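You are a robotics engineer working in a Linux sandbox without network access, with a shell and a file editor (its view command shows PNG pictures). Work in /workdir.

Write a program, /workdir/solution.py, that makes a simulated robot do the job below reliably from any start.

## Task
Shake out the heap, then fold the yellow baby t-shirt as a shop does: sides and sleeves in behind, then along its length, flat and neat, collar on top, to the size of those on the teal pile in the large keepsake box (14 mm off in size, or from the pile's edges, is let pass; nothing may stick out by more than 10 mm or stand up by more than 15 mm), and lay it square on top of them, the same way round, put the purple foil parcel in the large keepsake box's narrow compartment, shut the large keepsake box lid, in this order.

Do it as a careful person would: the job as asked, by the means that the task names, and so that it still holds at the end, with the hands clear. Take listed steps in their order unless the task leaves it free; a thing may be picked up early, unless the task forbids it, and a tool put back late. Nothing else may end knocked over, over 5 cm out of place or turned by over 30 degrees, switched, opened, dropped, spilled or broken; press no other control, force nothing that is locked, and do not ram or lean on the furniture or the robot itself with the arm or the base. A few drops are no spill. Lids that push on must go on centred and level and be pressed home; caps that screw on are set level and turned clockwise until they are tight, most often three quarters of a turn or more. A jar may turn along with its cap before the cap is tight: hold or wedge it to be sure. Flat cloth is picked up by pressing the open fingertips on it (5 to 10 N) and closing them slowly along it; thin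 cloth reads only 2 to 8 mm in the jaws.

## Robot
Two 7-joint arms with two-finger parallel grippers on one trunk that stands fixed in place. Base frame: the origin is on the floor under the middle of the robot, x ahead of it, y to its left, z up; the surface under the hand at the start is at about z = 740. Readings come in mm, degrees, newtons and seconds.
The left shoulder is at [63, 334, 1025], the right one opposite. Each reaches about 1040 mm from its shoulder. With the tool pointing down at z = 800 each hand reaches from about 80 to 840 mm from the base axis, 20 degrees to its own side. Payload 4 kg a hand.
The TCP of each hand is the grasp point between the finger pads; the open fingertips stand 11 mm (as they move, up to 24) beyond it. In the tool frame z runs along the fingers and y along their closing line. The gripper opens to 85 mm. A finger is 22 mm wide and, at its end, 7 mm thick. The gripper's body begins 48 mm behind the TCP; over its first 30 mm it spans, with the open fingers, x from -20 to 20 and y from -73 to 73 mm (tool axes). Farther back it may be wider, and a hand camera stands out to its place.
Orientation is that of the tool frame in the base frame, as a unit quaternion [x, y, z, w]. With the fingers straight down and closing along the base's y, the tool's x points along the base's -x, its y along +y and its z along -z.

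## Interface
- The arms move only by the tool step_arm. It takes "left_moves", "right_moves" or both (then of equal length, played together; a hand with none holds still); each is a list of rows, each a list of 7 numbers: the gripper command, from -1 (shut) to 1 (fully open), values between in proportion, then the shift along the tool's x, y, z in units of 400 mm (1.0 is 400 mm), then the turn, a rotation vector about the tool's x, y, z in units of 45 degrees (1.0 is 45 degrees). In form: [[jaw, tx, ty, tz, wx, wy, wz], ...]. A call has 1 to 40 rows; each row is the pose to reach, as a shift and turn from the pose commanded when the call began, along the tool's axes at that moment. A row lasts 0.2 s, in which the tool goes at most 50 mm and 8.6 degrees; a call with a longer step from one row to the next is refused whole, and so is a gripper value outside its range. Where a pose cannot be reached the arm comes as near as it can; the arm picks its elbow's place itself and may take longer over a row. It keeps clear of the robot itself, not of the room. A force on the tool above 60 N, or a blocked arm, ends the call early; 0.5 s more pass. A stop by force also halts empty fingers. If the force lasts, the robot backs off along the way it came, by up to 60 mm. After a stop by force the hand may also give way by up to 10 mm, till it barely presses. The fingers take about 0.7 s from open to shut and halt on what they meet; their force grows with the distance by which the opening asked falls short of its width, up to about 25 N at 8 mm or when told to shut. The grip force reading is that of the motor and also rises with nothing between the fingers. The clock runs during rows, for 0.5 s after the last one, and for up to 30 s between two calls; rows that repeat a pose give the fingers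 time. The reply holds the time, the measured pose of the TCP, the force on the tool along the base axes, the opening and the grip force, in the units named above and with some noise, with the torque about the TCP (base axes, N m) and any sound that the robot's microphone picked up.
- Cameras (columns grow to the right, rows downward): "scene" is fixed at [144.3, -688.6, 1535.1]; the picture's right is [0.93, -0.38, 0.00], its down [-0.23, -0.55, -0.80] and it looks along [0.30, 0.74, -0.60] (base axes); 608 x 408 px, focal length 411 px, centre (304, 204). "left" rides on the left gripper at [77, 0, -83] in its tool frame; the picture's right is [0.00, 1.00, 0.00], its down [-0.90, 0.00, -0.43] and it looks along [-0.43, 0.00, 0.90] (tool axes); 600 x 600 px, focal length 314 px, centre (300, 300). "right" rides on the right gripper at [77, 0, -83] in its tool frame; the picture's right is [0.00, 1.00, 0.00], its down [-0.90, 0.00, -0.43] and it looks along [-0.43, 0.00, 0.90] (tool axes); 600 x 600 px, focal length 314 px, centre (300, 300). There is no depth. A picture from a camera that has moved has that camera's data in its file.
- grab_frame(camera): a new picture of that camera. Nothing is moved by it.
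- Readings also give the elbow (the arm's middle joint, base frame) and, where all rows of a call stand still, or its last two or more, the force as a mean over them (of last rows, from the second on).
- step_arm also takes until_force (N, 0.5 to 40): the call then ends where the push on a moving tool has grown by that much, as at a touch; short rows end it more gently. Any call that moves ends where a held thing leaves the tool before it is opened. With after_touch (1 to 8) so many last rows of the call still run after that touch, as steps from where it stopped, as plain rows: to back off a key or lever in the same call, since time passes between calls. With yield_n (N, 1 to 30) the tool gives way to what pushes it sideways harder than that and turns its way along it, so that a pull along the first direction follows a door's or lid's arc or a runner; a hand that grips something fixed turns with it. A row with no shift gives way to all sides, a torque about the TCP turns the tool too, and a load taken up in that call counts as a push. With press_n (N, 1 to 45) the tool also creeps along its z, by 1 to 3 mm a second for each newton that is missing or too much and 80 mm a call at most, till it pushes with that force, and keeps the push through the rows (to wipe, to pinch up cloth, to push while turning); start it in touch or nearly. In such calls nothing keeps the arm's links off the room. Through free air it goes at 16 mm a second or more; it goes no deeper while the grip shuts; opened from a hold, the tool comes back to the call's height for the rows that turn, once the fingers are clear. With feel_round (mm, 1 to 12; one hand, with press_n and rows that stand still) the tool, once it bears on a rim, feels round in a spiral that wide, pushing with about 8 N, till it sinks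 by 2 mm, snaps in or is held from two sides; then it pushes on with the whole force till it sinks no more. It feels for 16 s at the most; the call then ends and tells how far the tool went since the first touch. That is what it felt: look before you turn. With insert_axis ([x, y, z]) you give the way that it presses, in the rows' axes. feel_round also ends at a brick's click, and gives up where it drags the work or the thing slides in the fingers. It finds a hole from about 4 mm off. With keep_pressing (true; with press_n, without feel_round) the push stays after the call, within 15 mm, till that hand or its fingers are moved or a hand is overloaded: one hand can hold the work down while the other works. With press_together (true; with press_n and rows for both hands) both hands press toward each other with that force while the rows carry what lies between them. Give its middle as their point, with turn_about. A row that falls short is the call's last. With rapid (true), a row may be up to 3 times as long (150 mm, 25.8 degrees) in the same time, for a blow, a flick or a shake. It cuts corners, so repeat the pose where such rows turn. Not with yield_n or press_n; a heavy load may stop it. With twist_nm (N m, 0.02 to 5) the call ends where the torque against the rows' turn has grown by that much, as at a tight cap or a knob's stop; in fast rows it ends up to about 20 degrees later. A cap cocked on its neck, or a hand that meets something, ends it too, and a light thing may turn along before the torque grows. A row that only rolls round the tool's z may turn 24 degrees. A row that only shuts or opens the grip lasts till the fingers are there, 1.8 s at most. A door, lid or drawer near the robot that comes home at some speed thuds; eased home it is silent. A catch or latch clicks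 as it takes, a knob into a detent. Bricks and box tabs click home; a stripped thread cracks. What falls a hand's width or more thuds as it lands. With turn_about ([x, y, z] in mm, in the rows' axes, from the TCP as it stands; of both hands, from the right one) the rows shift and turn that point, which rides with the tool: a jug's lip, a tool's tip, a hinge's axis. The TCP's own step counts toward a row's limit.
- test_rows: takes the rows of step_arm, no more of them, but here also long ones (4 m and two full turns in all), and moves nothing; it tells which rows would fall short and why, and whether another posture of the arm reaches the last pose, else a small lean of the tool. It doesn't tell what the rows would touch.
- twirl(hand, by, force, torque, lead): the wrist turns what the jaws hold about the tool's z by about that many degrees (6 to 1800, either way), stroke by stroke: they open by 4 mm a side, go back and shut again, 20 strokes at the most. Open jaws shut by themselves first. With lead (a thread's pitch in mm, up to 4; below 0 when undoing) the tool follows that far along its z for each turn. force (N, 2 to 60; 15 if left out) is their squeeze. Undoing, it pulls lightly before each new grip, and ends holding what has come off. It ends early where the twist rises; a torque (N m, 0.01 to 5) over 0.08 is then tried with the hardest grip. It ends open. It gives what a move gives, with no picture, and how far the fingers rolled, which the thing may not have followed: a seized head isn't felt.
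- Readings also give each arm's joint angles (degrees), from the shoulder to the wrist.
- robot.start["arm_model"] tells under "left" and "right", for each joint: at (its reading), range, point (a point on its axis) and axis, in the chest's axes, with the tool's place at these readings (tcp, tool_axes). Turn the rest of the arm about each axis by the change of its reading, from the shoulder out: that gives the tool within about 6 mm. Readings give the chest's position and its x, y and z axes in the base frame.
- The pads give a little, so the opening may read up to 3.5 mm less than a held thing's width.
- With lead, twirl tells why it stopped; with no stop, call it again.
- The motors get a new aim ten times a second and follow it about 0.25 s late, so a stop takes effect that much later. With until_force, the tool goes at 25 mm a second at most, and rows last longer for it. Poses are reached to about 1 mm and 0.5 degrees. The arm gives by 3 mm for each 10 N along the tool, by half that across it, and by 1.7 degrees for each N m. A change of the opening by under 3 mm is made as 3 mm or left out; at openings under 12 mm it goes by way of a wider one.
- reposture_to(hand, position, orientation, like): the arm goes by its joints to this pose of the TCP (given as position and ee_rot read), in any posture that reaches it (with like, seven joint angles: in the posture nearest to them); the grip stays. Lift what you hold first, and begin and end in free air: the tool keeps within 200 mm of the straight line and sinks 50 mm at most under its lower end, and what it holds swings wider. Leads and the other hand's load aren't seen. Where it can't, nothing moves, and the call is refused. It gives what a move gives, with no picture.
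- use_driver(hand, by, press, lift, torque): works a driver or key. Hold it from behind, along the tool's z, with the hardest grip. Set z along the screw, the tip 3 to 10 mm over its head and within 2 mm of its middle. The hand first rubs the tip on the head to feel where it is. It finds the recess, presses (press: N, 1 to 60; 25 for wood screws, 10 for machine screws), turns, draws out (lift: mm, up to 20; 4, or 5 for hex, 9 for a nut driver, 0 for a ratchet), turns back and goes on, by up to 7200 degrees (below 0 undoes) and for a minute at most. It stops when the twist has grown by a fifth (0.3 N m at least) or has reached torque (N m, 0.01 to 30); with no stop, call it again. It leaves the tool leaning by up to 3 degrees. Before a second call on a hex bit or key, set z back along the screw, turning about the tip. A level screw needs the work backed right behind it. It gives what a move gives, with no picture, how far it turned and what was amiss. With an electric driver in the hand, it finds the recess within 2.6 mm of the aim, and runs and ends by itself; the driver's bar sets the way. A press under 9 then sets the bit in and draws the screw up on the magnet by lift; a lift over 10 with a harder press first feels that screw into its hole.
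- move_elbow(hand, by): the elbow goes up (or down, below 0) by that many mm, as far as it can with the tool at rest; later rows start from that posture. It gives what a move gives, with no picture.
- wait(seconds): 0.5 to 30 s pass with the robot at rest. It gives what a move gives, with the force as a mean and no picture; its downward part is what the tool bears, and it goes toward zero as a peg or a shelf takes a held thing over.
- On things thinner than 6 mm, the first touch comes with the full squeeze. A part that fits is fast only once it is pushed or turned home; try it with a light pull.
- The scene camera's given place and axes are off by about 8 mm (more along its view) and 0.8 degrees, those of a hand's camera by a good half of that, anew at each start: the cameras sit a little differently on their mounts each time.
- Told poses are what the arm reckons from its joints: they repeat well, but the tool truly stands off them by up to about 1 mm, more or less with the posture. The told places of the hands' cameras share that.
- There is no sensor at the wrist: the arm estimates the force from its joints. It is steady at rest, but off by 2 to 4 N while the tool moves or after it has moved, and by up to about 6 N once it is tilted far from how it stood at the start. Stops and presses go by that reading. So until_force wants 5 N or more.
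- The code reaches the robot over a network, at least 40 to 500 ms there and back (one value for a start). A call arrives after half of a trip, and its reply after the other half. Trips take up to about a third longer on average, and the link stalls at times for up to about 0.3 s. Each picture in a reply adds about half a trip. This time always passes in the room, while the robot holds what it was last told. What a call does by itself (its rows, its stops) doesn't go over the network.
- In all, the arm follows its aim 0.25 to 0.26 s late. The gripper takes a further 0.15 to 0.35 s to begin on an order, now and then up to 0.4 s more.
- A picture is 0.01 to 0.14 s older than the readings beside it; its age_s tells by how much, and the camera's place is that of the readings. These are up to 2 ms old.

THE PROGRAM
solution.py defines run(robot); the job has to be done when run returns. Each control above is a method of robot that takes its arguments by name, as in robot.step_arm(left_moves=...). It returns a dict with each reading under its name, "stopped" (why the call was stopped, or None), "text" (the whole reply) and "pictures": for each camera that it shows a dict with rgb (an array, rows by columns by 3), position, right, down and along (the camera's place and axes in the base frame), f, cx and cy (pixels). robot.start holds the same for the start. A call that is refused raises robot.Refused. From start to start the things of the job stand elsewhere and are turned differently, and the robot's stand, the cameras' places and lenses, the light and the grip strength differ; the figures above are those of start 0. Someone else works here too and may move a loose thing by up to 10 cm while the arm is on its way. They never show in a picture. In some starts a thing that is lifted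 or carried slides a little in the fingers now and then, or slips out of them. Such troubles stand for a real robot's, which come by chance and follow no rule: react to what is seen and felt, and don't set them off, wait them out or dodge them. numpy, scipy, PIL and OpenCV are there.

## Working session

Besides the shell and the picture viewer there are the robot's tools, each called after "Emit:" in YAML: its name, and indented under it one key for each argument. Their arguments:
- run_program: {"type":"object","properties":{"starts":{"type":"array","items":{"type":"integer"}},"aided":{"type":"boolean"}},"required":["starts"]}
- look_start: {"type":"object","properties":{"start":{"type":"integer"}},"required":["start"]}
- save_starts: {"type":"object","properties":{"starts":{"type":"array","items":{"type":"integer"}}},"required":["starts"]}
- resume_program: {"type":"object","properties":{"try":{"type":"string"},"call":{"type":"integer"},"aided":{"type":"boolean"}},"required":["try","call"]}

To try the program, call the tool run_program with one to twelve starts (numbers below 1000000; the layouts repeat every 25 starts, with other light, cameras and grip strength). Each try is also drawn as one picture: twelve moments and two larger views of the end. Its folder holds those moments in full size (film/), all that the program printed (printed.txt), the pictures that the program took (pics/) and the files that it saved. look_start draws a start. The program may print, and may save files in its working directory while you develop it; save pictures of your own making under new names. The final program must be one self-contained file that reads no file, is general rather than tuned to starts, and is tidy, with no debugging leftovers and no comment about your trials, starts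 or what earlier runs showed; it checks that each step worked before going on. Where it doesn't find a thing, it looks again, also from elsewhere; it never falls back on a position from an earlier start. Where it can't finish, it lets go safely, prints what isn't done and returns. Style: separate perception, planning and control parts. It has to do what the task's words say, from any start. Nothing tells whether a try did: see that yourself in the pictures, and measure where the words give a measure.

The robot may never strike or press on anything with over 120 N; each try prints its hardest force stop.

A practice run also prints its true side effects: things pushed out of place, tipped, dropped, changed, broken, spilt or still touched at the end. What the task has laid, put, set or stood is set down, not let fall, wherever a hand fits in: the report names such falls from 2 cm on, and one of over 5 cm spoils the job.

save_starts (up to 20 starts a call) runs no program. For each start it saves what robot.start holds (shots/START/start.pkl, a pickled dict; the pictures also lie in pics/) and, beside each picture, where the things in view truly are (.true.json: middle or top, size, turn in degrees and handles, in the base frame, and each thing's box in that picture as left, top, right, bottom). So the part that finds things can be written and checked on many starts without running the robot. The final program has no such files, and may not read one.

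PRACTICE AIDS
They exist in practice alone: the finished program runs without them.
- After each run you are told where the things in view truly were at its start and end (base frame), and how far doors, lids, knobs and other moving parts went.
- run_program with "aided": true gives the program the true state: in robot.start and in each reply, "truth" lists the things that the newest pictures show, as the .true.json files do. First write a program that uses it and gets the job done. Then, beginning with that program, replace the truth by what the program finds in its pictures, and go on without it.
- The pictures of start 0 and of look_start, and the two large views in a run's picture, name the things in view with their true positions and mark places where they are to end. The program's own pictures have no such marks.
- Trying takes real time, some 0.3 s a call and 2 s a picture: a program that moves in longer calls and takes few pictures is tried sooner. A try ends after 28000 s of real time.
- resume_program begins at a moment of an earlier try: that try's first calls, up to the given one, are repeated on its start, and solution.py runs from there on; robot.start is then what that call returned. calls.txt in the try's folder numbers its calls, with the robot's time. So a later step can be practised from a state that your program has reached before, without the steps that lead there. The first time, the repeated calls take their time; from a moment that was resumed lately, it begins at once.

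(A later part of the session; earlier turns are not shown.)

View /workdir/view/a.png

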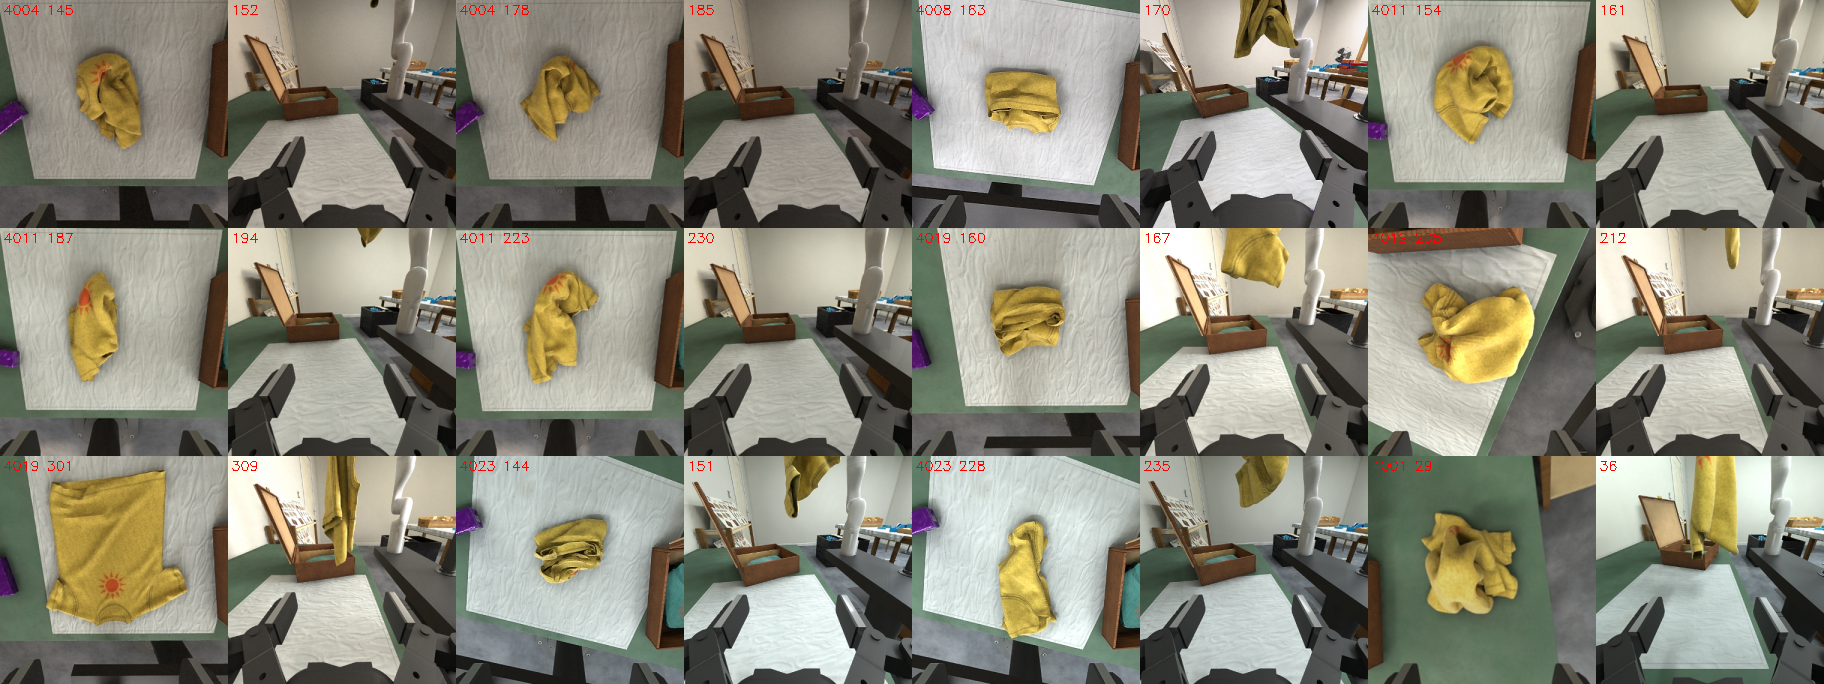

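```bash
cd /workdir; wc src/*; cat src/p0_head* src/p1_see*
```

```text
   96   382  2959 src/p0_head.py
  578  3604 29446 src/p1_see.py
  438  3086 24419 src/p2_plan.py
  173  1080  9666 src/p3_move.py
  576  3164 30871 src/p4_job.py
 1861 11316 97361 total
"""Shake out and fold the yellow t-shirt, lay it on the pile in the keepsake box, put the
parcel in the narrow compartment and shut the lid.

Units are mm and degrees, in the base frame.  The parts are: geometry, perception (pictures to
places), planning (places to collision-free hand paths), control (paths to robot calls), and
the job, which strings them together and checks each step.
"""
from contextlib import suppress
from dataclasses import dataclass
from itertools import combinations, cycle, permutations, product

import cv2
import numpy as np
from scipy.ndimage import distance_transform_edt, map_coordinates
from scipy.optimize import least_squares, minimize
from scipy.signal import find_peaks
from scipy.spatial.transform import Rotation

HANDS = ('left', 'right')
SIDE = {'left': 1, 'right': -1}
OTHER = {'left': 'right', 'right': 'left'}
UP = np.array([0., 0., 1.])

NOMINAL_TABLE = 740.
BOX_HALF = np.array([120.5, 138.3])     # front to hinge, side to side
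BOX_HEIGHT = 84.
BOX_WALL = 6.
SLOT_OFFSET = -101.                   # middle of the narrow compartment, across the box
SLOT_WIDTH = 62.
SLOT_FLOOR = 42.
DIVIDER_OFFSET = -68.
DIVIDER_HEIGHT = 64.
LID_LENGTH = 242.
LID_THICKNESS = 20.
LID_OPEN = 102.
PILE_HEIGHT = 44.
PILE_SIZE = np.array([178., 163.])    # collar to fold, side to side
PARCEL_SIZE = np.array([90., 40., 36.])
SHIRT_LENGTH = 355.
SHIRT_WIDTH = 257.
SHIRT_SPAN = 400.
SHIRT_THICKNESS = 20.                 # when folded


class Setback(Exception):
    """A step did not go as planned."""


# ======================================================================================
# Geometry
# ======================================================================================

def wrap(angle, period=360.):
    return (angle + period / 2) % period - period / 2


def heading(angle):
    """Level unit vector(s) of a compass angle."""
    a = np.radians(angle)
    return np.stack([np.cos(a), np.sin(a), np.zeros_like(a)], -1)


def bearing(v):
    v = np.asarray(v, float)
    return np.degrees(np.arctan2(v[..., 1], v[..., 0]))


def length(v):
    return np.linalg.norm(v, axis=-1)


def unit(v):
    return v / np.maximum(length(v), 1e-9)[..., None]


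@dataclass
class Frame:
    """A level frame: u runs along its yaw, v to the left of that."""
    origin: np.ndarray
    yaw: float

    @property
    def axes(self):
        return np.array([heading(self.yaw), heading(self.yaw + 90.), UP])

    def at(self, u, v, height=0.):
        return self.origin + np.stack(np.broadcast_arrays(u, v, height), -1) @ self.axes

    def local(self, points):
        return (np.asarray(points) - self.origin) @ self.axes.T


def lid_point(box, out, across, angle=LID_OPEN, above=0.):
    """A point of the lid, `out` from the hinge and `above` its underside."""
    c, s = np.cos(np.radians(angle)), np.sin(np.radians(angle))
    return box.at(BOX_HALF[0] - out * c + above * s, across, BOX_HEIGHT + out * s + above * c)


# ======================================================================================
# Perception
# ======================================================================================

class Picture:
    """A picture with its camera; `mount` corrects the camera's told place and axes."""

    def __init__(self, raw, mount=np.zeros(6)):
        self.raw = raw
        axes = np.array([raw['right'], raw['down'], raw['along']], float).T
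        self.place = np.asarray(raw['position'], float) + axes @ mount[:3]
        self.axes = axes @ Rotation.from_rotvec(mount[3:], degrees=True).as_matrix()
        self.focal = raw['f']
        self.centre = np.array([raw['cx'], raw['cy']]) - .5

    @property
    def rgb(self):
        return np.asarray(self.raw['rgb'], np.float32)[..., :3]

    def project(self, points):
        p = (np.asarray(points, float) - self.place) @ self.axes
        return self.centre + self.focal * p[..., :2] / np.maximum(p[..., 2:], 1e-3)

    def rays(self, pixels):
        p = (np.asarray(pixels, float) - self.centre) / self.focal
        return unit(np.concatenate([p, np.ones_like(p[..., :1])], -1) @ self.axes.T)

    def on_plane(self, pixels, height):
        rays = self.rays(pixels)
        return self.place + rays * (height - self.place[2]) / rays[..., 2:]

    def sample(self, image, points):
        """The values of an image at a table of points; 0 outside the picture."""
        pixels = self.project(points).astype(np.float32)
        return cv2.remap(image.astype(np.float32), pixels[..., 0], pixels[..., 1], cv2.INTER_LINEAR)

    def log_channels(self):
        return np.log(cv2.GaussianBlur(self.rgb, (0, 0), .8) + 4.).transpose(2, 0, 1)

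    def colour(self, name):
        """Mask of one of the scene's colours, from ratios that hold in light and shade."""
        r, g, b = self.log_channels()
        red, warm, lit = r - g, g - b, np.maximum(r, g) > np.log(36.)
        if name == 'purple':
            return (red > .3) & (warm < -.45) & (b > np.log(24.))
        return lit & {'yellow': (red > -.1) & (warm > .42) & (warm - red > .3),
                      'rich yellow': (red > -.1) & (red < .45) & (warm - red > .5),
                      'glare': (g > np.log(232.)) & (warm > .2) & (abs(red) < .1),
                      'print': (red > .55) & (warm > .15),
                      'teal': (red < -.34) & (warm > -.15) & (warm < .3),
                      'table': (red > -.36) & (red < -.06) & (warm > .05) & (warm < .42),
                      'sheet': (abs(red) < .12) & (abs(warm) < .2) & (g > np.log(95.)),
                      'wood': (red + warm > .26) & (red > .02) & (warm > .05)}[name]

    def unobstructed(self):
        """The part of a hand camera's picture that its open fingers leave free."""
        mask = np.zeros(self.rgb.shape[:2], bool)
        mask[2:int(self.centre[1] + .14 * self.focal), 2:-2] = True
        return mask


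class Chart:
    """A level, square-meshed map: columns run along the frame's u, rows along its v."""

    def __init__(self, frame, half_u, half_v, step):
        self.frame, self.step, self.corner = frame, step, -np.array([half_u, half_v], float)
        self.u, self.v = np.meshgrid(np.arange(-half_u, half_u, step), np.arange(-half_v, half_v, step))
        self.points = frame.at(self.u, self.v)

    def mask(self, picture, mask):
        return picture.sample(mask, self.points) > .5

    def place(self, cells):
        uv = self.corner + self.step * np.asarray(cells, float)
        return self.frame.at(uv[..., 0], uv[..., 1])


def disc(radius):
    size = 2 * max(1, int(round(radius))) + 1
    return cv2.getStructuringElement(cv2.MORPH_ELLIPSE, (size, size))


def morph(mask, operation, radius):
    return cv2.morphologyEx(mask.astype(np.uint8), operation, disc(radius)) > 0


def outline(mask):
    """The outer contour of a mask's largest patch, or None."""
    found, _ = cv2.findContours(mask.astype(np.uint8), cv2.RETR_EXTERNAL, cv2.CHAIN_APPROX_NONE)
    return max(found, key=cv2.contourArea)[:, 0] if found else None


def largest_patch(mask):
    """The largest patch of a mask, with its holes filled."""
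    patch, contour = np.zeros(mask.shape, np.uint8), outline(mask)
    if contour is not None:
        cv2.fillPoly(patch, [contour], 1)
    return patch > 0


def grain(grey, fine, coarse):
    """A texture with its shading taken out and its contrast evened."""
    band = cv2.GaussianBlur(grey, (0, 0), fine) - cv2.GaussianBlur(grey, (0, 0), coarse)
    return band / np.sqrt(cv2.GaussianBlur(band ** 2, (0, 0), 1.2 * coarse) + 5e-5)


def table_matches(pictures, table):
    """Spots of the table's grain seen in two pictures: rows of (i, j, pixel i, pixel j, weight)."""
    middle = np.mean([p.place for p in pictures], 0)
    chart = Chart(Frame(np.r_[middle[0] + 60., middle[1], table], 0.), 400, 640, 2.)
    half, search = 18, 10
    grains, bare = [], []
    for p in pictures:
        grey = p.sample(np.log(p.rgb.mean(2) + 8.), chart.points)
        grains.append(np.pad(grain(grey, 1.3, 5.), half + search))
        mask = morph(chart.mask(p, (p.colour('table') | p.colour('sheet')) & p.unobstructed()), cv2.MORPH_CLOSE, 2)
        bare.append(cv2.erode(mask.astype(np.uint8), np.ones((49, 49)), borderValue=0) > 0)
    rows = []
    for i, j in combinations(range(len(pictures)), 2):
        for r, c in np.argwhere((bare[i] & bare[j])[::14, ::14]) * 14:
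            window = np.s_[r:r + 2 * (half + search) + 1, c:c + 2 * (half + search) + 1]
            tile = grains[i][window][search:-search, search:-search]
            score = cv2.matchTemplate(grains[j][window], tile, cv2.TM_CCOEFF_NORMED)
            _, peak, _, (x, y) = cv2.minMaxLoc(score)
            if peak < .35 or not (0 < x < 2 * search and 0 < y < 2 * search):
                continue
            n = score[y - 1:y + 2, x - 1:x + 2]
            twist = (n[2, 2] + n[0, 0] - n[0, 2] - n[2, 0]) / 4
            bend = -np.array([[n[1, 2] + n[1, 0] - 2 * peak, twist], [twist, n[2, 1] + n[0, 1] - 2 * peak]])
            sharpness = np.linalg.eigvalsh(bend)[0]
            if sharpness > .01:
                shift = [x - search, y - search] + np.linalg.solve(bend, [n[1, 2] - n[1, 0], n[2, 1] - n[0, 1]]) / 2
                rows.append([i, j, *pictures[i].project(chart.place([c, r])),
                             *pictures[j].project(chart.place([c, r] + shift)), np.sqrt(sharpness / (1.05 - peak))])
    return np.array(rows).reshape(-1, 7)


def calibrate_mount(raws, table):
    """How a hand camera truly sits: the correction that makes its views of the table agree."""
    matches = table_matches([Picture(raw) for raw in raws], table)
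    spread = np.array([4., 4., 6., .45, .45, .45])

    def disagreement(x):
        spots = np.zeros((2, len(matches), 3))
        for k, raw in enumerate(raws):
            picture = Picture(raw, x * spread)
            for end in (0, 1):
                seen = matches[:, end] == k
                spots[end, seen] = picture.on_plane(matches[seen, 2 + 2 * end:4 + 2 * end], table)
        return np.r_[(2. * (spots[0] - spots[1])[:, :2] * matches[:, 6:]).ravel(), .6 * x]

    return least_squares(disagreement, np.zeros(6), loss='soft_l1', f_scale=.7).x * spread


def find_table(pictures, table):
    """The table top's extent: near and far x, right and left y."""
    chart = Chart(Frame(np.array([650., 0., table]), 0.), 550, 1200, 3.)
    green = sum(chart.mask(p, p.colour('table') & p.unobstructed()) for p in pictures) > 0
    green = morph(green, cv2.MORPH_OPEN, 4)
    xs, ys = np.flatnonzero(green.sum(0) > 60), np.flatnonzero(green.sum(1) > 40)
    if not len(xs) or not len(ys):
        return None
    (near, right, _), (far, left, _) = chart.place([[xs[0], ys[0]], [xs[-1], ys[-1]]])
    return near, far, right, left


def box_edges(box):
    """Points just inside and just outside the rim's three free edges and the lid's two sides."""
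    t = np.linspace(-.9, .9, 25)
    rim = [(-BOX_HALF[0] + 0 * t, BOX_HALF[1] * t, 1., 0.)]
    rim += [(BOX_HALF[0] * t, s * BOX_HALF[1] + 0 * t, 0., -s) for s in (1., -1.)]
    return [np.concatenate([box.at(u + du * d, v + dv * d, BOX_HEIGHT) for u, v, du, dv in rim] +
                           [lid_point(box, 70. + 60. * t, s * (BOX_HALF[1] - d)) for s in (1., -1.)])
            for d in (2.5, -2.5)]


def pile_mask(picture, covered):
    """The pile's top: teal, or yellow once it is covered."""
    teal = picture.colour('teal') & picture.unobstructed()
    return teal | shirt_against_wood(picture) if covered else teal


def locate_box(pictures, table, covered=False):
    """The open box, roughly: around the pile, turned so that rim and lid fall on wood."""
    chart = Chart(Frame(np.array([600., 0., table + PILE_HEIGHT]), 0.), 400, 900, 3.)
    patches = [largest_patch(morph(chart.mask(p, pile_mask(p, covered)), cv2.MORPH_OPEN, 2)) for p in pictures]
    best = int(np.argmax([patch.sum() for patch in patches]))
    if patches[best].sum() * chart.step ** 2 < .4 * PILE_SIZE.prod():
        return None
    pile, picture = chart.points[patches[best]].mean(0), pictures[best]
    wood = cv2.GaussianBlur(picture.colour('wood') - .5, (0, 0), 2.) * picture.unobstructed()
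    t = np.linspace(-1., 1., 15)

    def match(box):
        def ring(grow, height):
            a, b = BOX_HALF + grow
            return np.concatenate([box.at(a * t, b, height), box.at(a * t, -b, height), box.at(-a, b * t, height)])
        lid = lid_point(box, np.array([[20.], [70.], [120.]]), 120. * t).reshape(-1, 3)
        beyond = np.concatenate([ring(18., BOX_HEIGHT), ring(18., 0.)]).reshape(2, -1, 3)
        return (picture.sample(wood, np.array([ring(-6., BOX_HEIGHT), lid])).sum()
                - picture.sample(wood, beyond).min(0).sum())

    guesses = [Frame(Frame(pile, yaw).at(du, dv, -PILE_HEIGHT), yaw)
               for yaw, du, dv in product(range(-60, 61, 4), range(-24, 25, 12), range(-56, -7, 12))]
    return max(guesses, key=match)


def refine_box(picture, box):
    """The box, finely, from a picture taken over it; None where its edges aren't there."""
    r, _, b = picture.rgb.transpose(2, 0, 1)
    warmth = np.clip((r - b) / (.35 * cv2.GaussianBlur(r, (0, 0), 6.) + 8.), 0., 1.)

    def moved(d):
        return Frame(box.at(d[0], d[1]), box.yaw + d[2] / 2.)

    def contrast(d, image):
        inside, outside = picture.sample(image, np.array(box_edges(moved(d))))
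        return -np.mean(inside - outside)

    soft = cv2.GaussianBlur(warmth, (0, 0), 2.5)
    shift = min(product(range(-20, 21, 5), range(-20, 21, 5), range(-12, 13, 4)), key=lambda d: contrast(d, soft))
    for image, reach in ((soft, 3.), (cv2.GaussianBlur(warmth, (0, 0), .8), 1.5)):
        fit = minimize(contrast, shift, (image,), 'Nelder-Mead',
                       options=dict(initial_simplex=shift + reach * np.eye(4, 3), xatol=.1, fatol=1e-3))
        shift = fit.x
    return moved(shift) if fit.fun < -.3 else None


def extent(local):
    """Low and high bounds in u and v of a patch's points, stray ones left out."""
    return np.percentile(local[:, :2], [.3, 99.7], axis=0)


def find_pile(picture, box):
    """The middle of the pile's top, turned as the box."""
    chart = Chart(Frame(box.at(0., 0., PILE_HEIGHT - 6.), box.yaw), *BOX_HALF, 1.)
    patch = largest_patch(morph(chart.mask(picture, picture.colour('teal')), cv2.MORPH_OPEN, 3))
    if patch.sum() < .6 * PILE_SIZE.prod():
        return None
    return Frame(box.at(*extent(box.local(chart.points[patch])).mean(0), PILE_HEIGHT), box.yaw)


def pile_moved(picture, pile, covered=False):
    """Whether the pile shows well outside the place that it is thought to have."""
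    chart = Chart(Frame(pile.at(0., 0., 20. * covered), pile.yaw), 220, 220, 2.)
    patch = largest_patch(morph(chart.mask(picture, pile_mask(picture, covered)), cv2.MORPH_OPEN, 3))
< truncated lines 352-399 >
...e(np.uint8))
    return np.isin(labels, np.unique(labels[yellow])) & either


def shirt_against_wood(picture):
    """The shirt in or on the box, whose wood is of a weaker or darker yellow."""
    r, g, b = picture.log_channels()
    strength = 2 * g - r - b
    core = largest_patch(morph(picture.colour('yellow') & (strength > .38) & picture.unobstructed(), cv2.MORPH_OPEN, 5))
    if not core.any():
        return core
    cloth = (strength > .62 * np.median(strength[core])) & (g > np.median(g[core]) - 1.) & picture.colour('yellow')
    cloth = morph(cloth | picture.colour('glare'), cv2.MORPH_OPEN, 2)
    return largest_patch(cloth | picture.colour('print') & morph(cloth, cv2.MORPH_CLOSE, 18))


def inside_box(box, points, margin=0.):
    return np.all(abs(box.local(points)[..., :2]) < BOX_HALF + margin, -1)


def box_silhouette(picture, box):
    """The part of a picture that the box and its open lid take up."""
    mask = np.zeros(picture.rgb.shape[:2], np.uint8)
    t = np.linspace(0., 1., 7)
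    u, v, h = np.meshgrid(BOX_HALF[0] * (2 * t - 1), BOX_HALF[1] * (2 * t - 1), [0., BOX_HEIGHT])
    for points in (box.at(u, v, h).reshape(-1, 3), lid_point(box, LID_LENGTH * t[:, None], v[:, 0, 0]).reshape(-1, 3)):
        points = points[unit(points - picture.place) @ picture.axes[:, 2] > .2]
        if len(points) > 2:
            cv2.fillConvexPoly(mask, cv2.convexHull(picture.project(points).astype(np.int32)), 1)
    return morph(mask, cv2.MORPH_DILATE, 2)


def locate_shirt(pictures, table, bounds, box):
    """Roughly where the shirt lies on the table."""
    near, far, right, left = bounds
    chart = Chart(Frame(np.array([(near + far) / 2, (right + left) / 2, table + 20.]), 0.),
                  (far - near) / 2, (left - right) / 2, 3.)
    patches = [largest_patch(morph(chart.mask(p, shirt_mask(p) & ~box_silhouette(p, box)), cv2.MORPH_OPEN, 4))
               for p in pictures]
    patch = max(patches, key=np.sum)
    return chart.points[patch].mean(0) - 20. * UP if patch.sum() * chart.step ** 2 > 9000 else None


class Footprint:
    """The shirt's outline on the table: what all the pictures agree to be cloth."""

    def __init__(self, pictures, middle, bounds, box):
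        self.pictures = pictures
        self.chart = chart = Chart(Frame(middle + 4. * UP, 0.), 360, 360, 1.)
        agreed, seen = np.ones(chart.u.shape, bool), np.zeros(chart.u.shape, bool)
        printed = np.zeros(chart.u.shape, bool)
        for p in pictures:
            free = p.unobstructed() & ~box_silhouette(p, box)
            view = chart.mask(p, free)
            agreed &= chart.mask(p, shirt_mask(p)) | ~view
            seen |= view
            printed |= chart.mask(p, p.colour('print') & free)
        x, y = chart.points[..., 0], chart.points[..., 1]
        on_table = (x > bounds[0] - 25) & (y > bounds[2] - 10) & (y < bounds[3] + 10)
        self.mask = largest_patch(morph(morph(agreed & seen & on_table, cv2.MORPH_CLOSE, 2), cv2.MORPH_OPEN, 2))
        self.area = self.mask.sum()
        if self.area < 6000:
            raise Setback('the shirt is not where it was')
        self.cut_off = (morph(self.mask, cv2.MORPH_DILATE, 4) & ~seen).sum() > 60
        self.print_area = (printed & self.mask).sum()
        self.middle = chart.points[self.mask].mean(0) - 4. * UP
        self.rim = resample(chart.place(outline(self.mask))) - 4. * UP
        self.depths = distance_transform_edt(self.mask) - distance_transform_edt(~self.mask)

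    def depth(self, points):
        """How far inside the outline the points lie; below 0 outside."""
        cells = (self.chart.frame.local(points)[..., :2] - self.chart.corner) / self.chart.step
        return map_coordinates(self.depths, [cells[..., 1], cells[..., 0]], order=1, mode='nearest')

    def covers(self, points):
        return self.depth(points) > 0


def resample(loop):
    """A closed line, smoothed, as points 1 mm apart, running counter-clockwise."""
    loop = np.mean([np.roll(loop, k, 0) for k in range(-2, 3)], 0)
    if np.cross(loop, np.roll(loop, -1, 0))[:, 2].sum() < 0:
        loop = loop[::-1]
    closed = np.vstack([loop, loop[:1]])
    run = np.r_[0., np.cumsum(length(np.diff(closed, axis=0)))]
    return np.stack([np.interp(np.arange(0., run[-1]), run, c) for c in closed.T], 1)


def sharp_corners(rim, arm, least):
    """Indices of the convex corners that turn by at least so many degrees within `arm` mm."""
    turn = wrap(bearing(np.roll(rim, -arm, 0) - rim) - bearing(rim - np.roll(rim, arm, 0)))
    peak = turn >= np.max([np.roll(turn, k) for k in range(-arm, arm + 1)], 0)
    return np.flatnonzero(peak & (turn > least))


def heap_cuffs(footprint):
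    """The two likeliest cuffs of a crumpled shirt, the right-hand one first.

    A cuff in plain view is a short, straight edge between two sharp corners, far out from the
    middle; the other one is taken to be the point of the outline farthest from it.
    """
    rim = footprint.rim
    reach = length(rim - footprint.middle)
    cuffs = [(reach[i] + reach[j], i if reach[i] > reach[j] else j, (rim[i] + rim[j]) / 2)
             for i, j in permutations(sharp_corners(rim, 10, 50.), 2)
             if 40 < length(rim[i] - rim[j]) < 85 and (j - i) % len(rim) < 1.25 * length(rim[i] - rim[j])]
    _, corner, middle = max(cuffs, key=lambda c: c[0], default=(0., reach.argmax(), rim[reach.argmax()]))
    return sorted([rim[corner], rim[length(rim - middle).argmax()]], key=lambda p: p[1])


def hanging_cloth(picture):
    cloth = picture.colour('yellow') & morph(picture.colour('rich yellow'), cv2.MORPH_DILATE, 6)
    return largest_patch(morph(morph(cloth, cv2.MORPH_CLOSE, 2), cv2.MORPH_OPEN, 4))


def hanging_tips(pictures, grip):
    """The low ends of a shirt that hangs from `grip`: where dips of its outline meet in all pictures."""
    sightings = []
    for p in pictures:
        cloth = hanging_cloth(p)
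        bottom = np.pad((cloth * np.arange(len(cloth))[:, None]).max(0), 1)
        dips = find_peaks(bottom, height=bottom.max() - 60, prominence=5, distance=25)[0]
        columns = np.arange(len(bottom))
        sightings.append([p.rays([columns[(abs(columns - c) < 30) & (bottom > bottom[c] - 12)].mean() - 1., bottom[c]])
                          for c in dips])
    places, meetings = np.array([p.place for p in pictures]), []
    for choice in product(*[range(len(rays)) for rays in sightings]):
        across = np.array([np.eye(3) - np.outer(rays[k], rays[k]) for rays, k in zip(sightings, choice)])
        tip = np.linalg.solve(across.sum(0), np.einsum('nij,nj->i', across, places))
        miss = length(np.einsum('nij,nj->ni', across, tip - places)).max()
        if miss < 16. and length((tip - grip)[:2]) < 125. and 270. < grip[2] - tip[2] < 395.:
            meetings.append((miss + length((tip - grip)[:2] - (0., 25.)) / 20., tip))
    tips = []
    for _, tip in sorted(meetings, key=lambda m: m[0]):
        if all(abs(tip[0] - other[0]) > 40. or abs(tip[1] - other[1]) > 70. for other in tips):
            tips.append(tip)
    return tips[:2]


def find_hem(footprint):
    """The hem as (frame at its middle with u into the shirt, width), or None."""
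    rim, best = footprint.rim, (.5, None)
    u, v = np.meshgrid(np.linspace(20., 140., 9), np.linspace(-.42, .42, 11))
    for i, j in permutations(sharp_corners(rim, 16, 32.), 2):
        width = length(rim[j] - rim[i])
        if not 190 < width < 290 or (j - i) % len(rim) > 1.3 * width:
            continue
        hem = Frame((rim[i] + rim[j]) / 2, bearing(rim[j] - rim[i]) + 90.)
        edge = hem.local(np.roll(rim, -i, 0)[:(j - i) % len(rim)])[:, 0]
        beside = max(footprint.covers(hem.at(u[0], s * (width / 2 + 45.))).mean() for s in (1, -1))
        score = (footprint.covers(hem.at(u, v * width)).mean() - beside
                 - abs(width - SHIRT_WIDTH) / 300. - abs(edge).max() / 65.)
        if score > best[0]:
            best = (score, (hem, width))
    return best[1]


class FlatShirt:
    """A spread shirt, in a frame between the collar's tips with u toward the hem.

    Its flaw is above 1 where a part of it is turned over or rucked up too much for a neat fold.
    """
    TOP = np.array([[12., 0.], [10., 16.], [5., 32.], [1., 45.], [11., 62.], [21., 80.], [31., 98.]])
    FLANK = np.c_[np.linspace(175., 315., 6), np.full(6, SHIRT_WIDTH / 2)]

    def __init__(self, footprint, hem, width):
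        self.footprint = footprint
        half = np.vstack([self.TOP, self.FLANK])
        model = np.vstack([half, half * [1, -1]])
        depth = hem.local(footprint.rim)[:, 0].max()
        guess = Frame(hem.at(depth, 0.), wrap(hem.yaw + 180.))

        def moved(d):
            return Frame(guess.at(d[0], d[1]), guess.yaw + d[2] / 4.)

        def gaps(d):
            return footprint.depth(moved(d).at(*model.T))

        fit = least_squares(gaps, np.zeros(3), loss='soft_l1', f_scale=3.,
                            jac=lambda d: np.stack([(gaps(d + e) - gaps(d - e)) / 2 for e in np.eye(3)], 1))
        self.frame = moved(fit.x)
        sleeve = min(abs(extreme(footprint, self.frame, 0., side, (30., 200.))[1]) for side in (1, -1))
        self.flaw = max(np.sort(abs(fit.fun))[-3] / 11., (SHIRT_LENGTH - depth) / 18., (SHIRT_WIDTH - width) / 24.,
                        (SHIRT_SPAN / 2 - sleeve) / 48.)


def extreme(footprint, frame, du, dv, u_range=(-np.inf, np.inf)):
    """The outline's farthest point in a direction, as (u, v) in the frame."""
    rim = frame.local(footprint.rim)[:, :2]
    rim = rim[(rim[:, 0] > u_range[0]) & (rim[:, 0] < u_range[1])]
    reach = rim @ unit(np.array([du, dv], float))
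    return rim[reach > reach.max() - 1.5].mean(0)


def reach_across(footprint, frame, side, u):
    """How far the outline reaches to one side of the frame's u axis, at each u."""
    v = np.arange(0., 220.)
    return np.where(footprint.covers(frame.at(np.asarray(u)[..., None], side * v)), v, 0.).max(-1)


def reach_along(footprint, frame, v):
    """How far the outline reaches along the frame's u axis, in a finger's width about v."""
    u = np.arange(0., 420.)
    return np.where(footprint.covers(frame.at(u, v + np.array([[-8.], [0.], [8.]]))), u, 0.).max(1).mean()


def edge_line(footprint, frame, side, u_range):
    """The outline's edge on one side of the frame's u axis, as (slope, v at u = 0)."""
    rim = frame.local(footprint.rim)
    rim = rim[(rim[:, 0] > u_range[0]) & (rim[:, 0] < u_range[1]) & (side * rim[:, 1] > 0)]
    if len(rim) < 20:
        raise Setback('the shirt has lost its shape')
    return least_squares(lambda line: np.polyval(line, rim[:, 0]) - rim[:, 1], [0., np.median(rim[:, 1])],
                         loss='soft_l1', f_scale=3.).x


def strip_frame(footprint, frame, u_range=(45., 310.)):
    """The frame along the middle of a shirt whose sides are folded, from the collar's end."""
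    slope, offset = np.mean([edge_line(footprint, frame, side, u_range) for side in (1, -1)], 0)
    middle = Frame(frame.at(0., offset), frame.yaw + np.degrees(np.arctan(slope)))
    return Frame(middle.at(np.mean([extreme(footprint, middle, -1., .25 * side)[0] for side in (1, -1)]), 0.), middle.yaw)


def cloth_surface(pictures, masks, frame, half, heights, step=1.5):
    """Points (u, v, height) of the cloth's top, found where its grain agrees in all the pictures."""
    chart = Chart(frame, *half, step)
    layers = [np.dstack([grain(np.log(p.rgb[..., :2].mean(2) + 8.), .7, 3.), mask]) for p, mask in zip(pictures, masks)]
    scores = []
    for height in heights:
        seen = [p.sample(layer, chart.points + height * UP) for p, layer in zip(pictures, layers)]
        match = np.mean([a[..., 0] * b[..., 0] for a, b in combinations(seen, 2)], 0)
        scores.append(np.where(np.min(seen, 0)[..., 1] > .5, cv2.GaussianBlur(match, (0, 0), 5. / step), -1.))
    best = cv2.medianBlur(np.argmax(scores, 0).astype(np.uint8), 5)
    rough = cv2.morphologyEx(heights[best].astype(np.float32), cv2.MORPH_GRADIENT, disc(2)) > 14.
    sure = morph((np.max(scores, 0) > .25) & ~rough, cv2.MORPH_OPEN, 3)
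    return np.c_[chart.u[sure], chart.v[sure], heights[best[sure]]]


def nearest_cloth(pictures, strip, v):
    """The least u at which cloth shows on the table about that v, between hands that have lifted it."""
    u = np.arange(-20., 140., 2.)
    points = strip.at(u, v + np.linspace(-20., 10., 4)[:, None] * np.sign(v), 5.)
    seen = np.max([p.sample(p.colour('yellow'), points).mean(0) for p in pictures], 0) > .45
    return u[seen].min(initial=u[-1])


class Stack:
    """The shirt as it lies in the box, measured in the pile's frame."""
    LIMITS = {'size': 14., 'overhang': 10., 'shortfall': 14., 'sticking out': 10., 'standing up': 15., 'shape': 1.}

    def __init__(self, pictures, pile):
        masks = [shirt_against_wood(p) for p in pictures]
        chart = Chart(Frame(pile.at(0., 0., 15.), pile.yaw), 170, 170, 1.)
        patch = largest_patch(np.all([chart.mask(p, mask) for p, mask in zip(pictures, masks)], 0))
        self.surface = cloth_surface(pictures, masks, pile, (120., 120.), np.arange(-9., 80., 1.5))
        if patch.sum() < 3000 or len(self.surface) < 300:
            raise Setback('the shirt is not on the pile')
        cells = np.c_[chart.u[patch], chart.v[patch]]
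        self.bounds = np.array([cells.min(0), cells.max(0)])
        size = self.bounds[1] - self.bounds[0]
        beyond = self.bounds * [[-1.], [1.]] - PILE_SIZE / 2
        edges = [np.where(patch, -chart.u, -np.inf).max(1), *(np.where(patch, s * chart.v, -np.inf).max(0) for s in (1, -1))]
        printed = chart.mask(pictures[1], pictures[1].colour('print')) & patch
        front_up = printed.sum() > 600 and length(np.array([chart.u[printed].mean() + 32., chart.v[printed].mean()])) < 30.
        self.top, self.level = np.percentile(self.surface[:, 2], [99.5, 50.])
        self.errors = {'size': abs(size - PILE_SIZE).max(), 'overhang': beyond.max(), 'shortfall': -beyond.min(),
                       'sticking out': max(edge.max() - np.percentile(edge[np.isfinite(edge)], 65.) for edge in edges),
                       'standing up': self.top - min(self.level, SHIRT_THICKNESS),
                       'shape': (1. - patch.sum() / size.prod()) / .2 if front_up else 9.}

    def flaws(self):
        """Each error as a share of what is let pass."""
        return {name: error / self.LIMITS[name] for name, error in self.errors.items()}

    def bumps(self, above, reach):
        """The places, well apart and within reach of the middle, where the cloth is higher than that."""
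        spots, rest = [], self.surface[self.surface[:, 2] > above]
        while len(rest) > 25 and len(spots) < 6:
            peak = rest[rest[:, 2] > rest[:, 2].max() - 2.]
            spot = peak[length(peak - np.median(peak, 0)).argmin(), :2]
            spots.append(np.clip(spot, *reach))
            rest = rest[length(rest[:, :2] - spot) > 32.]
        return spots
```

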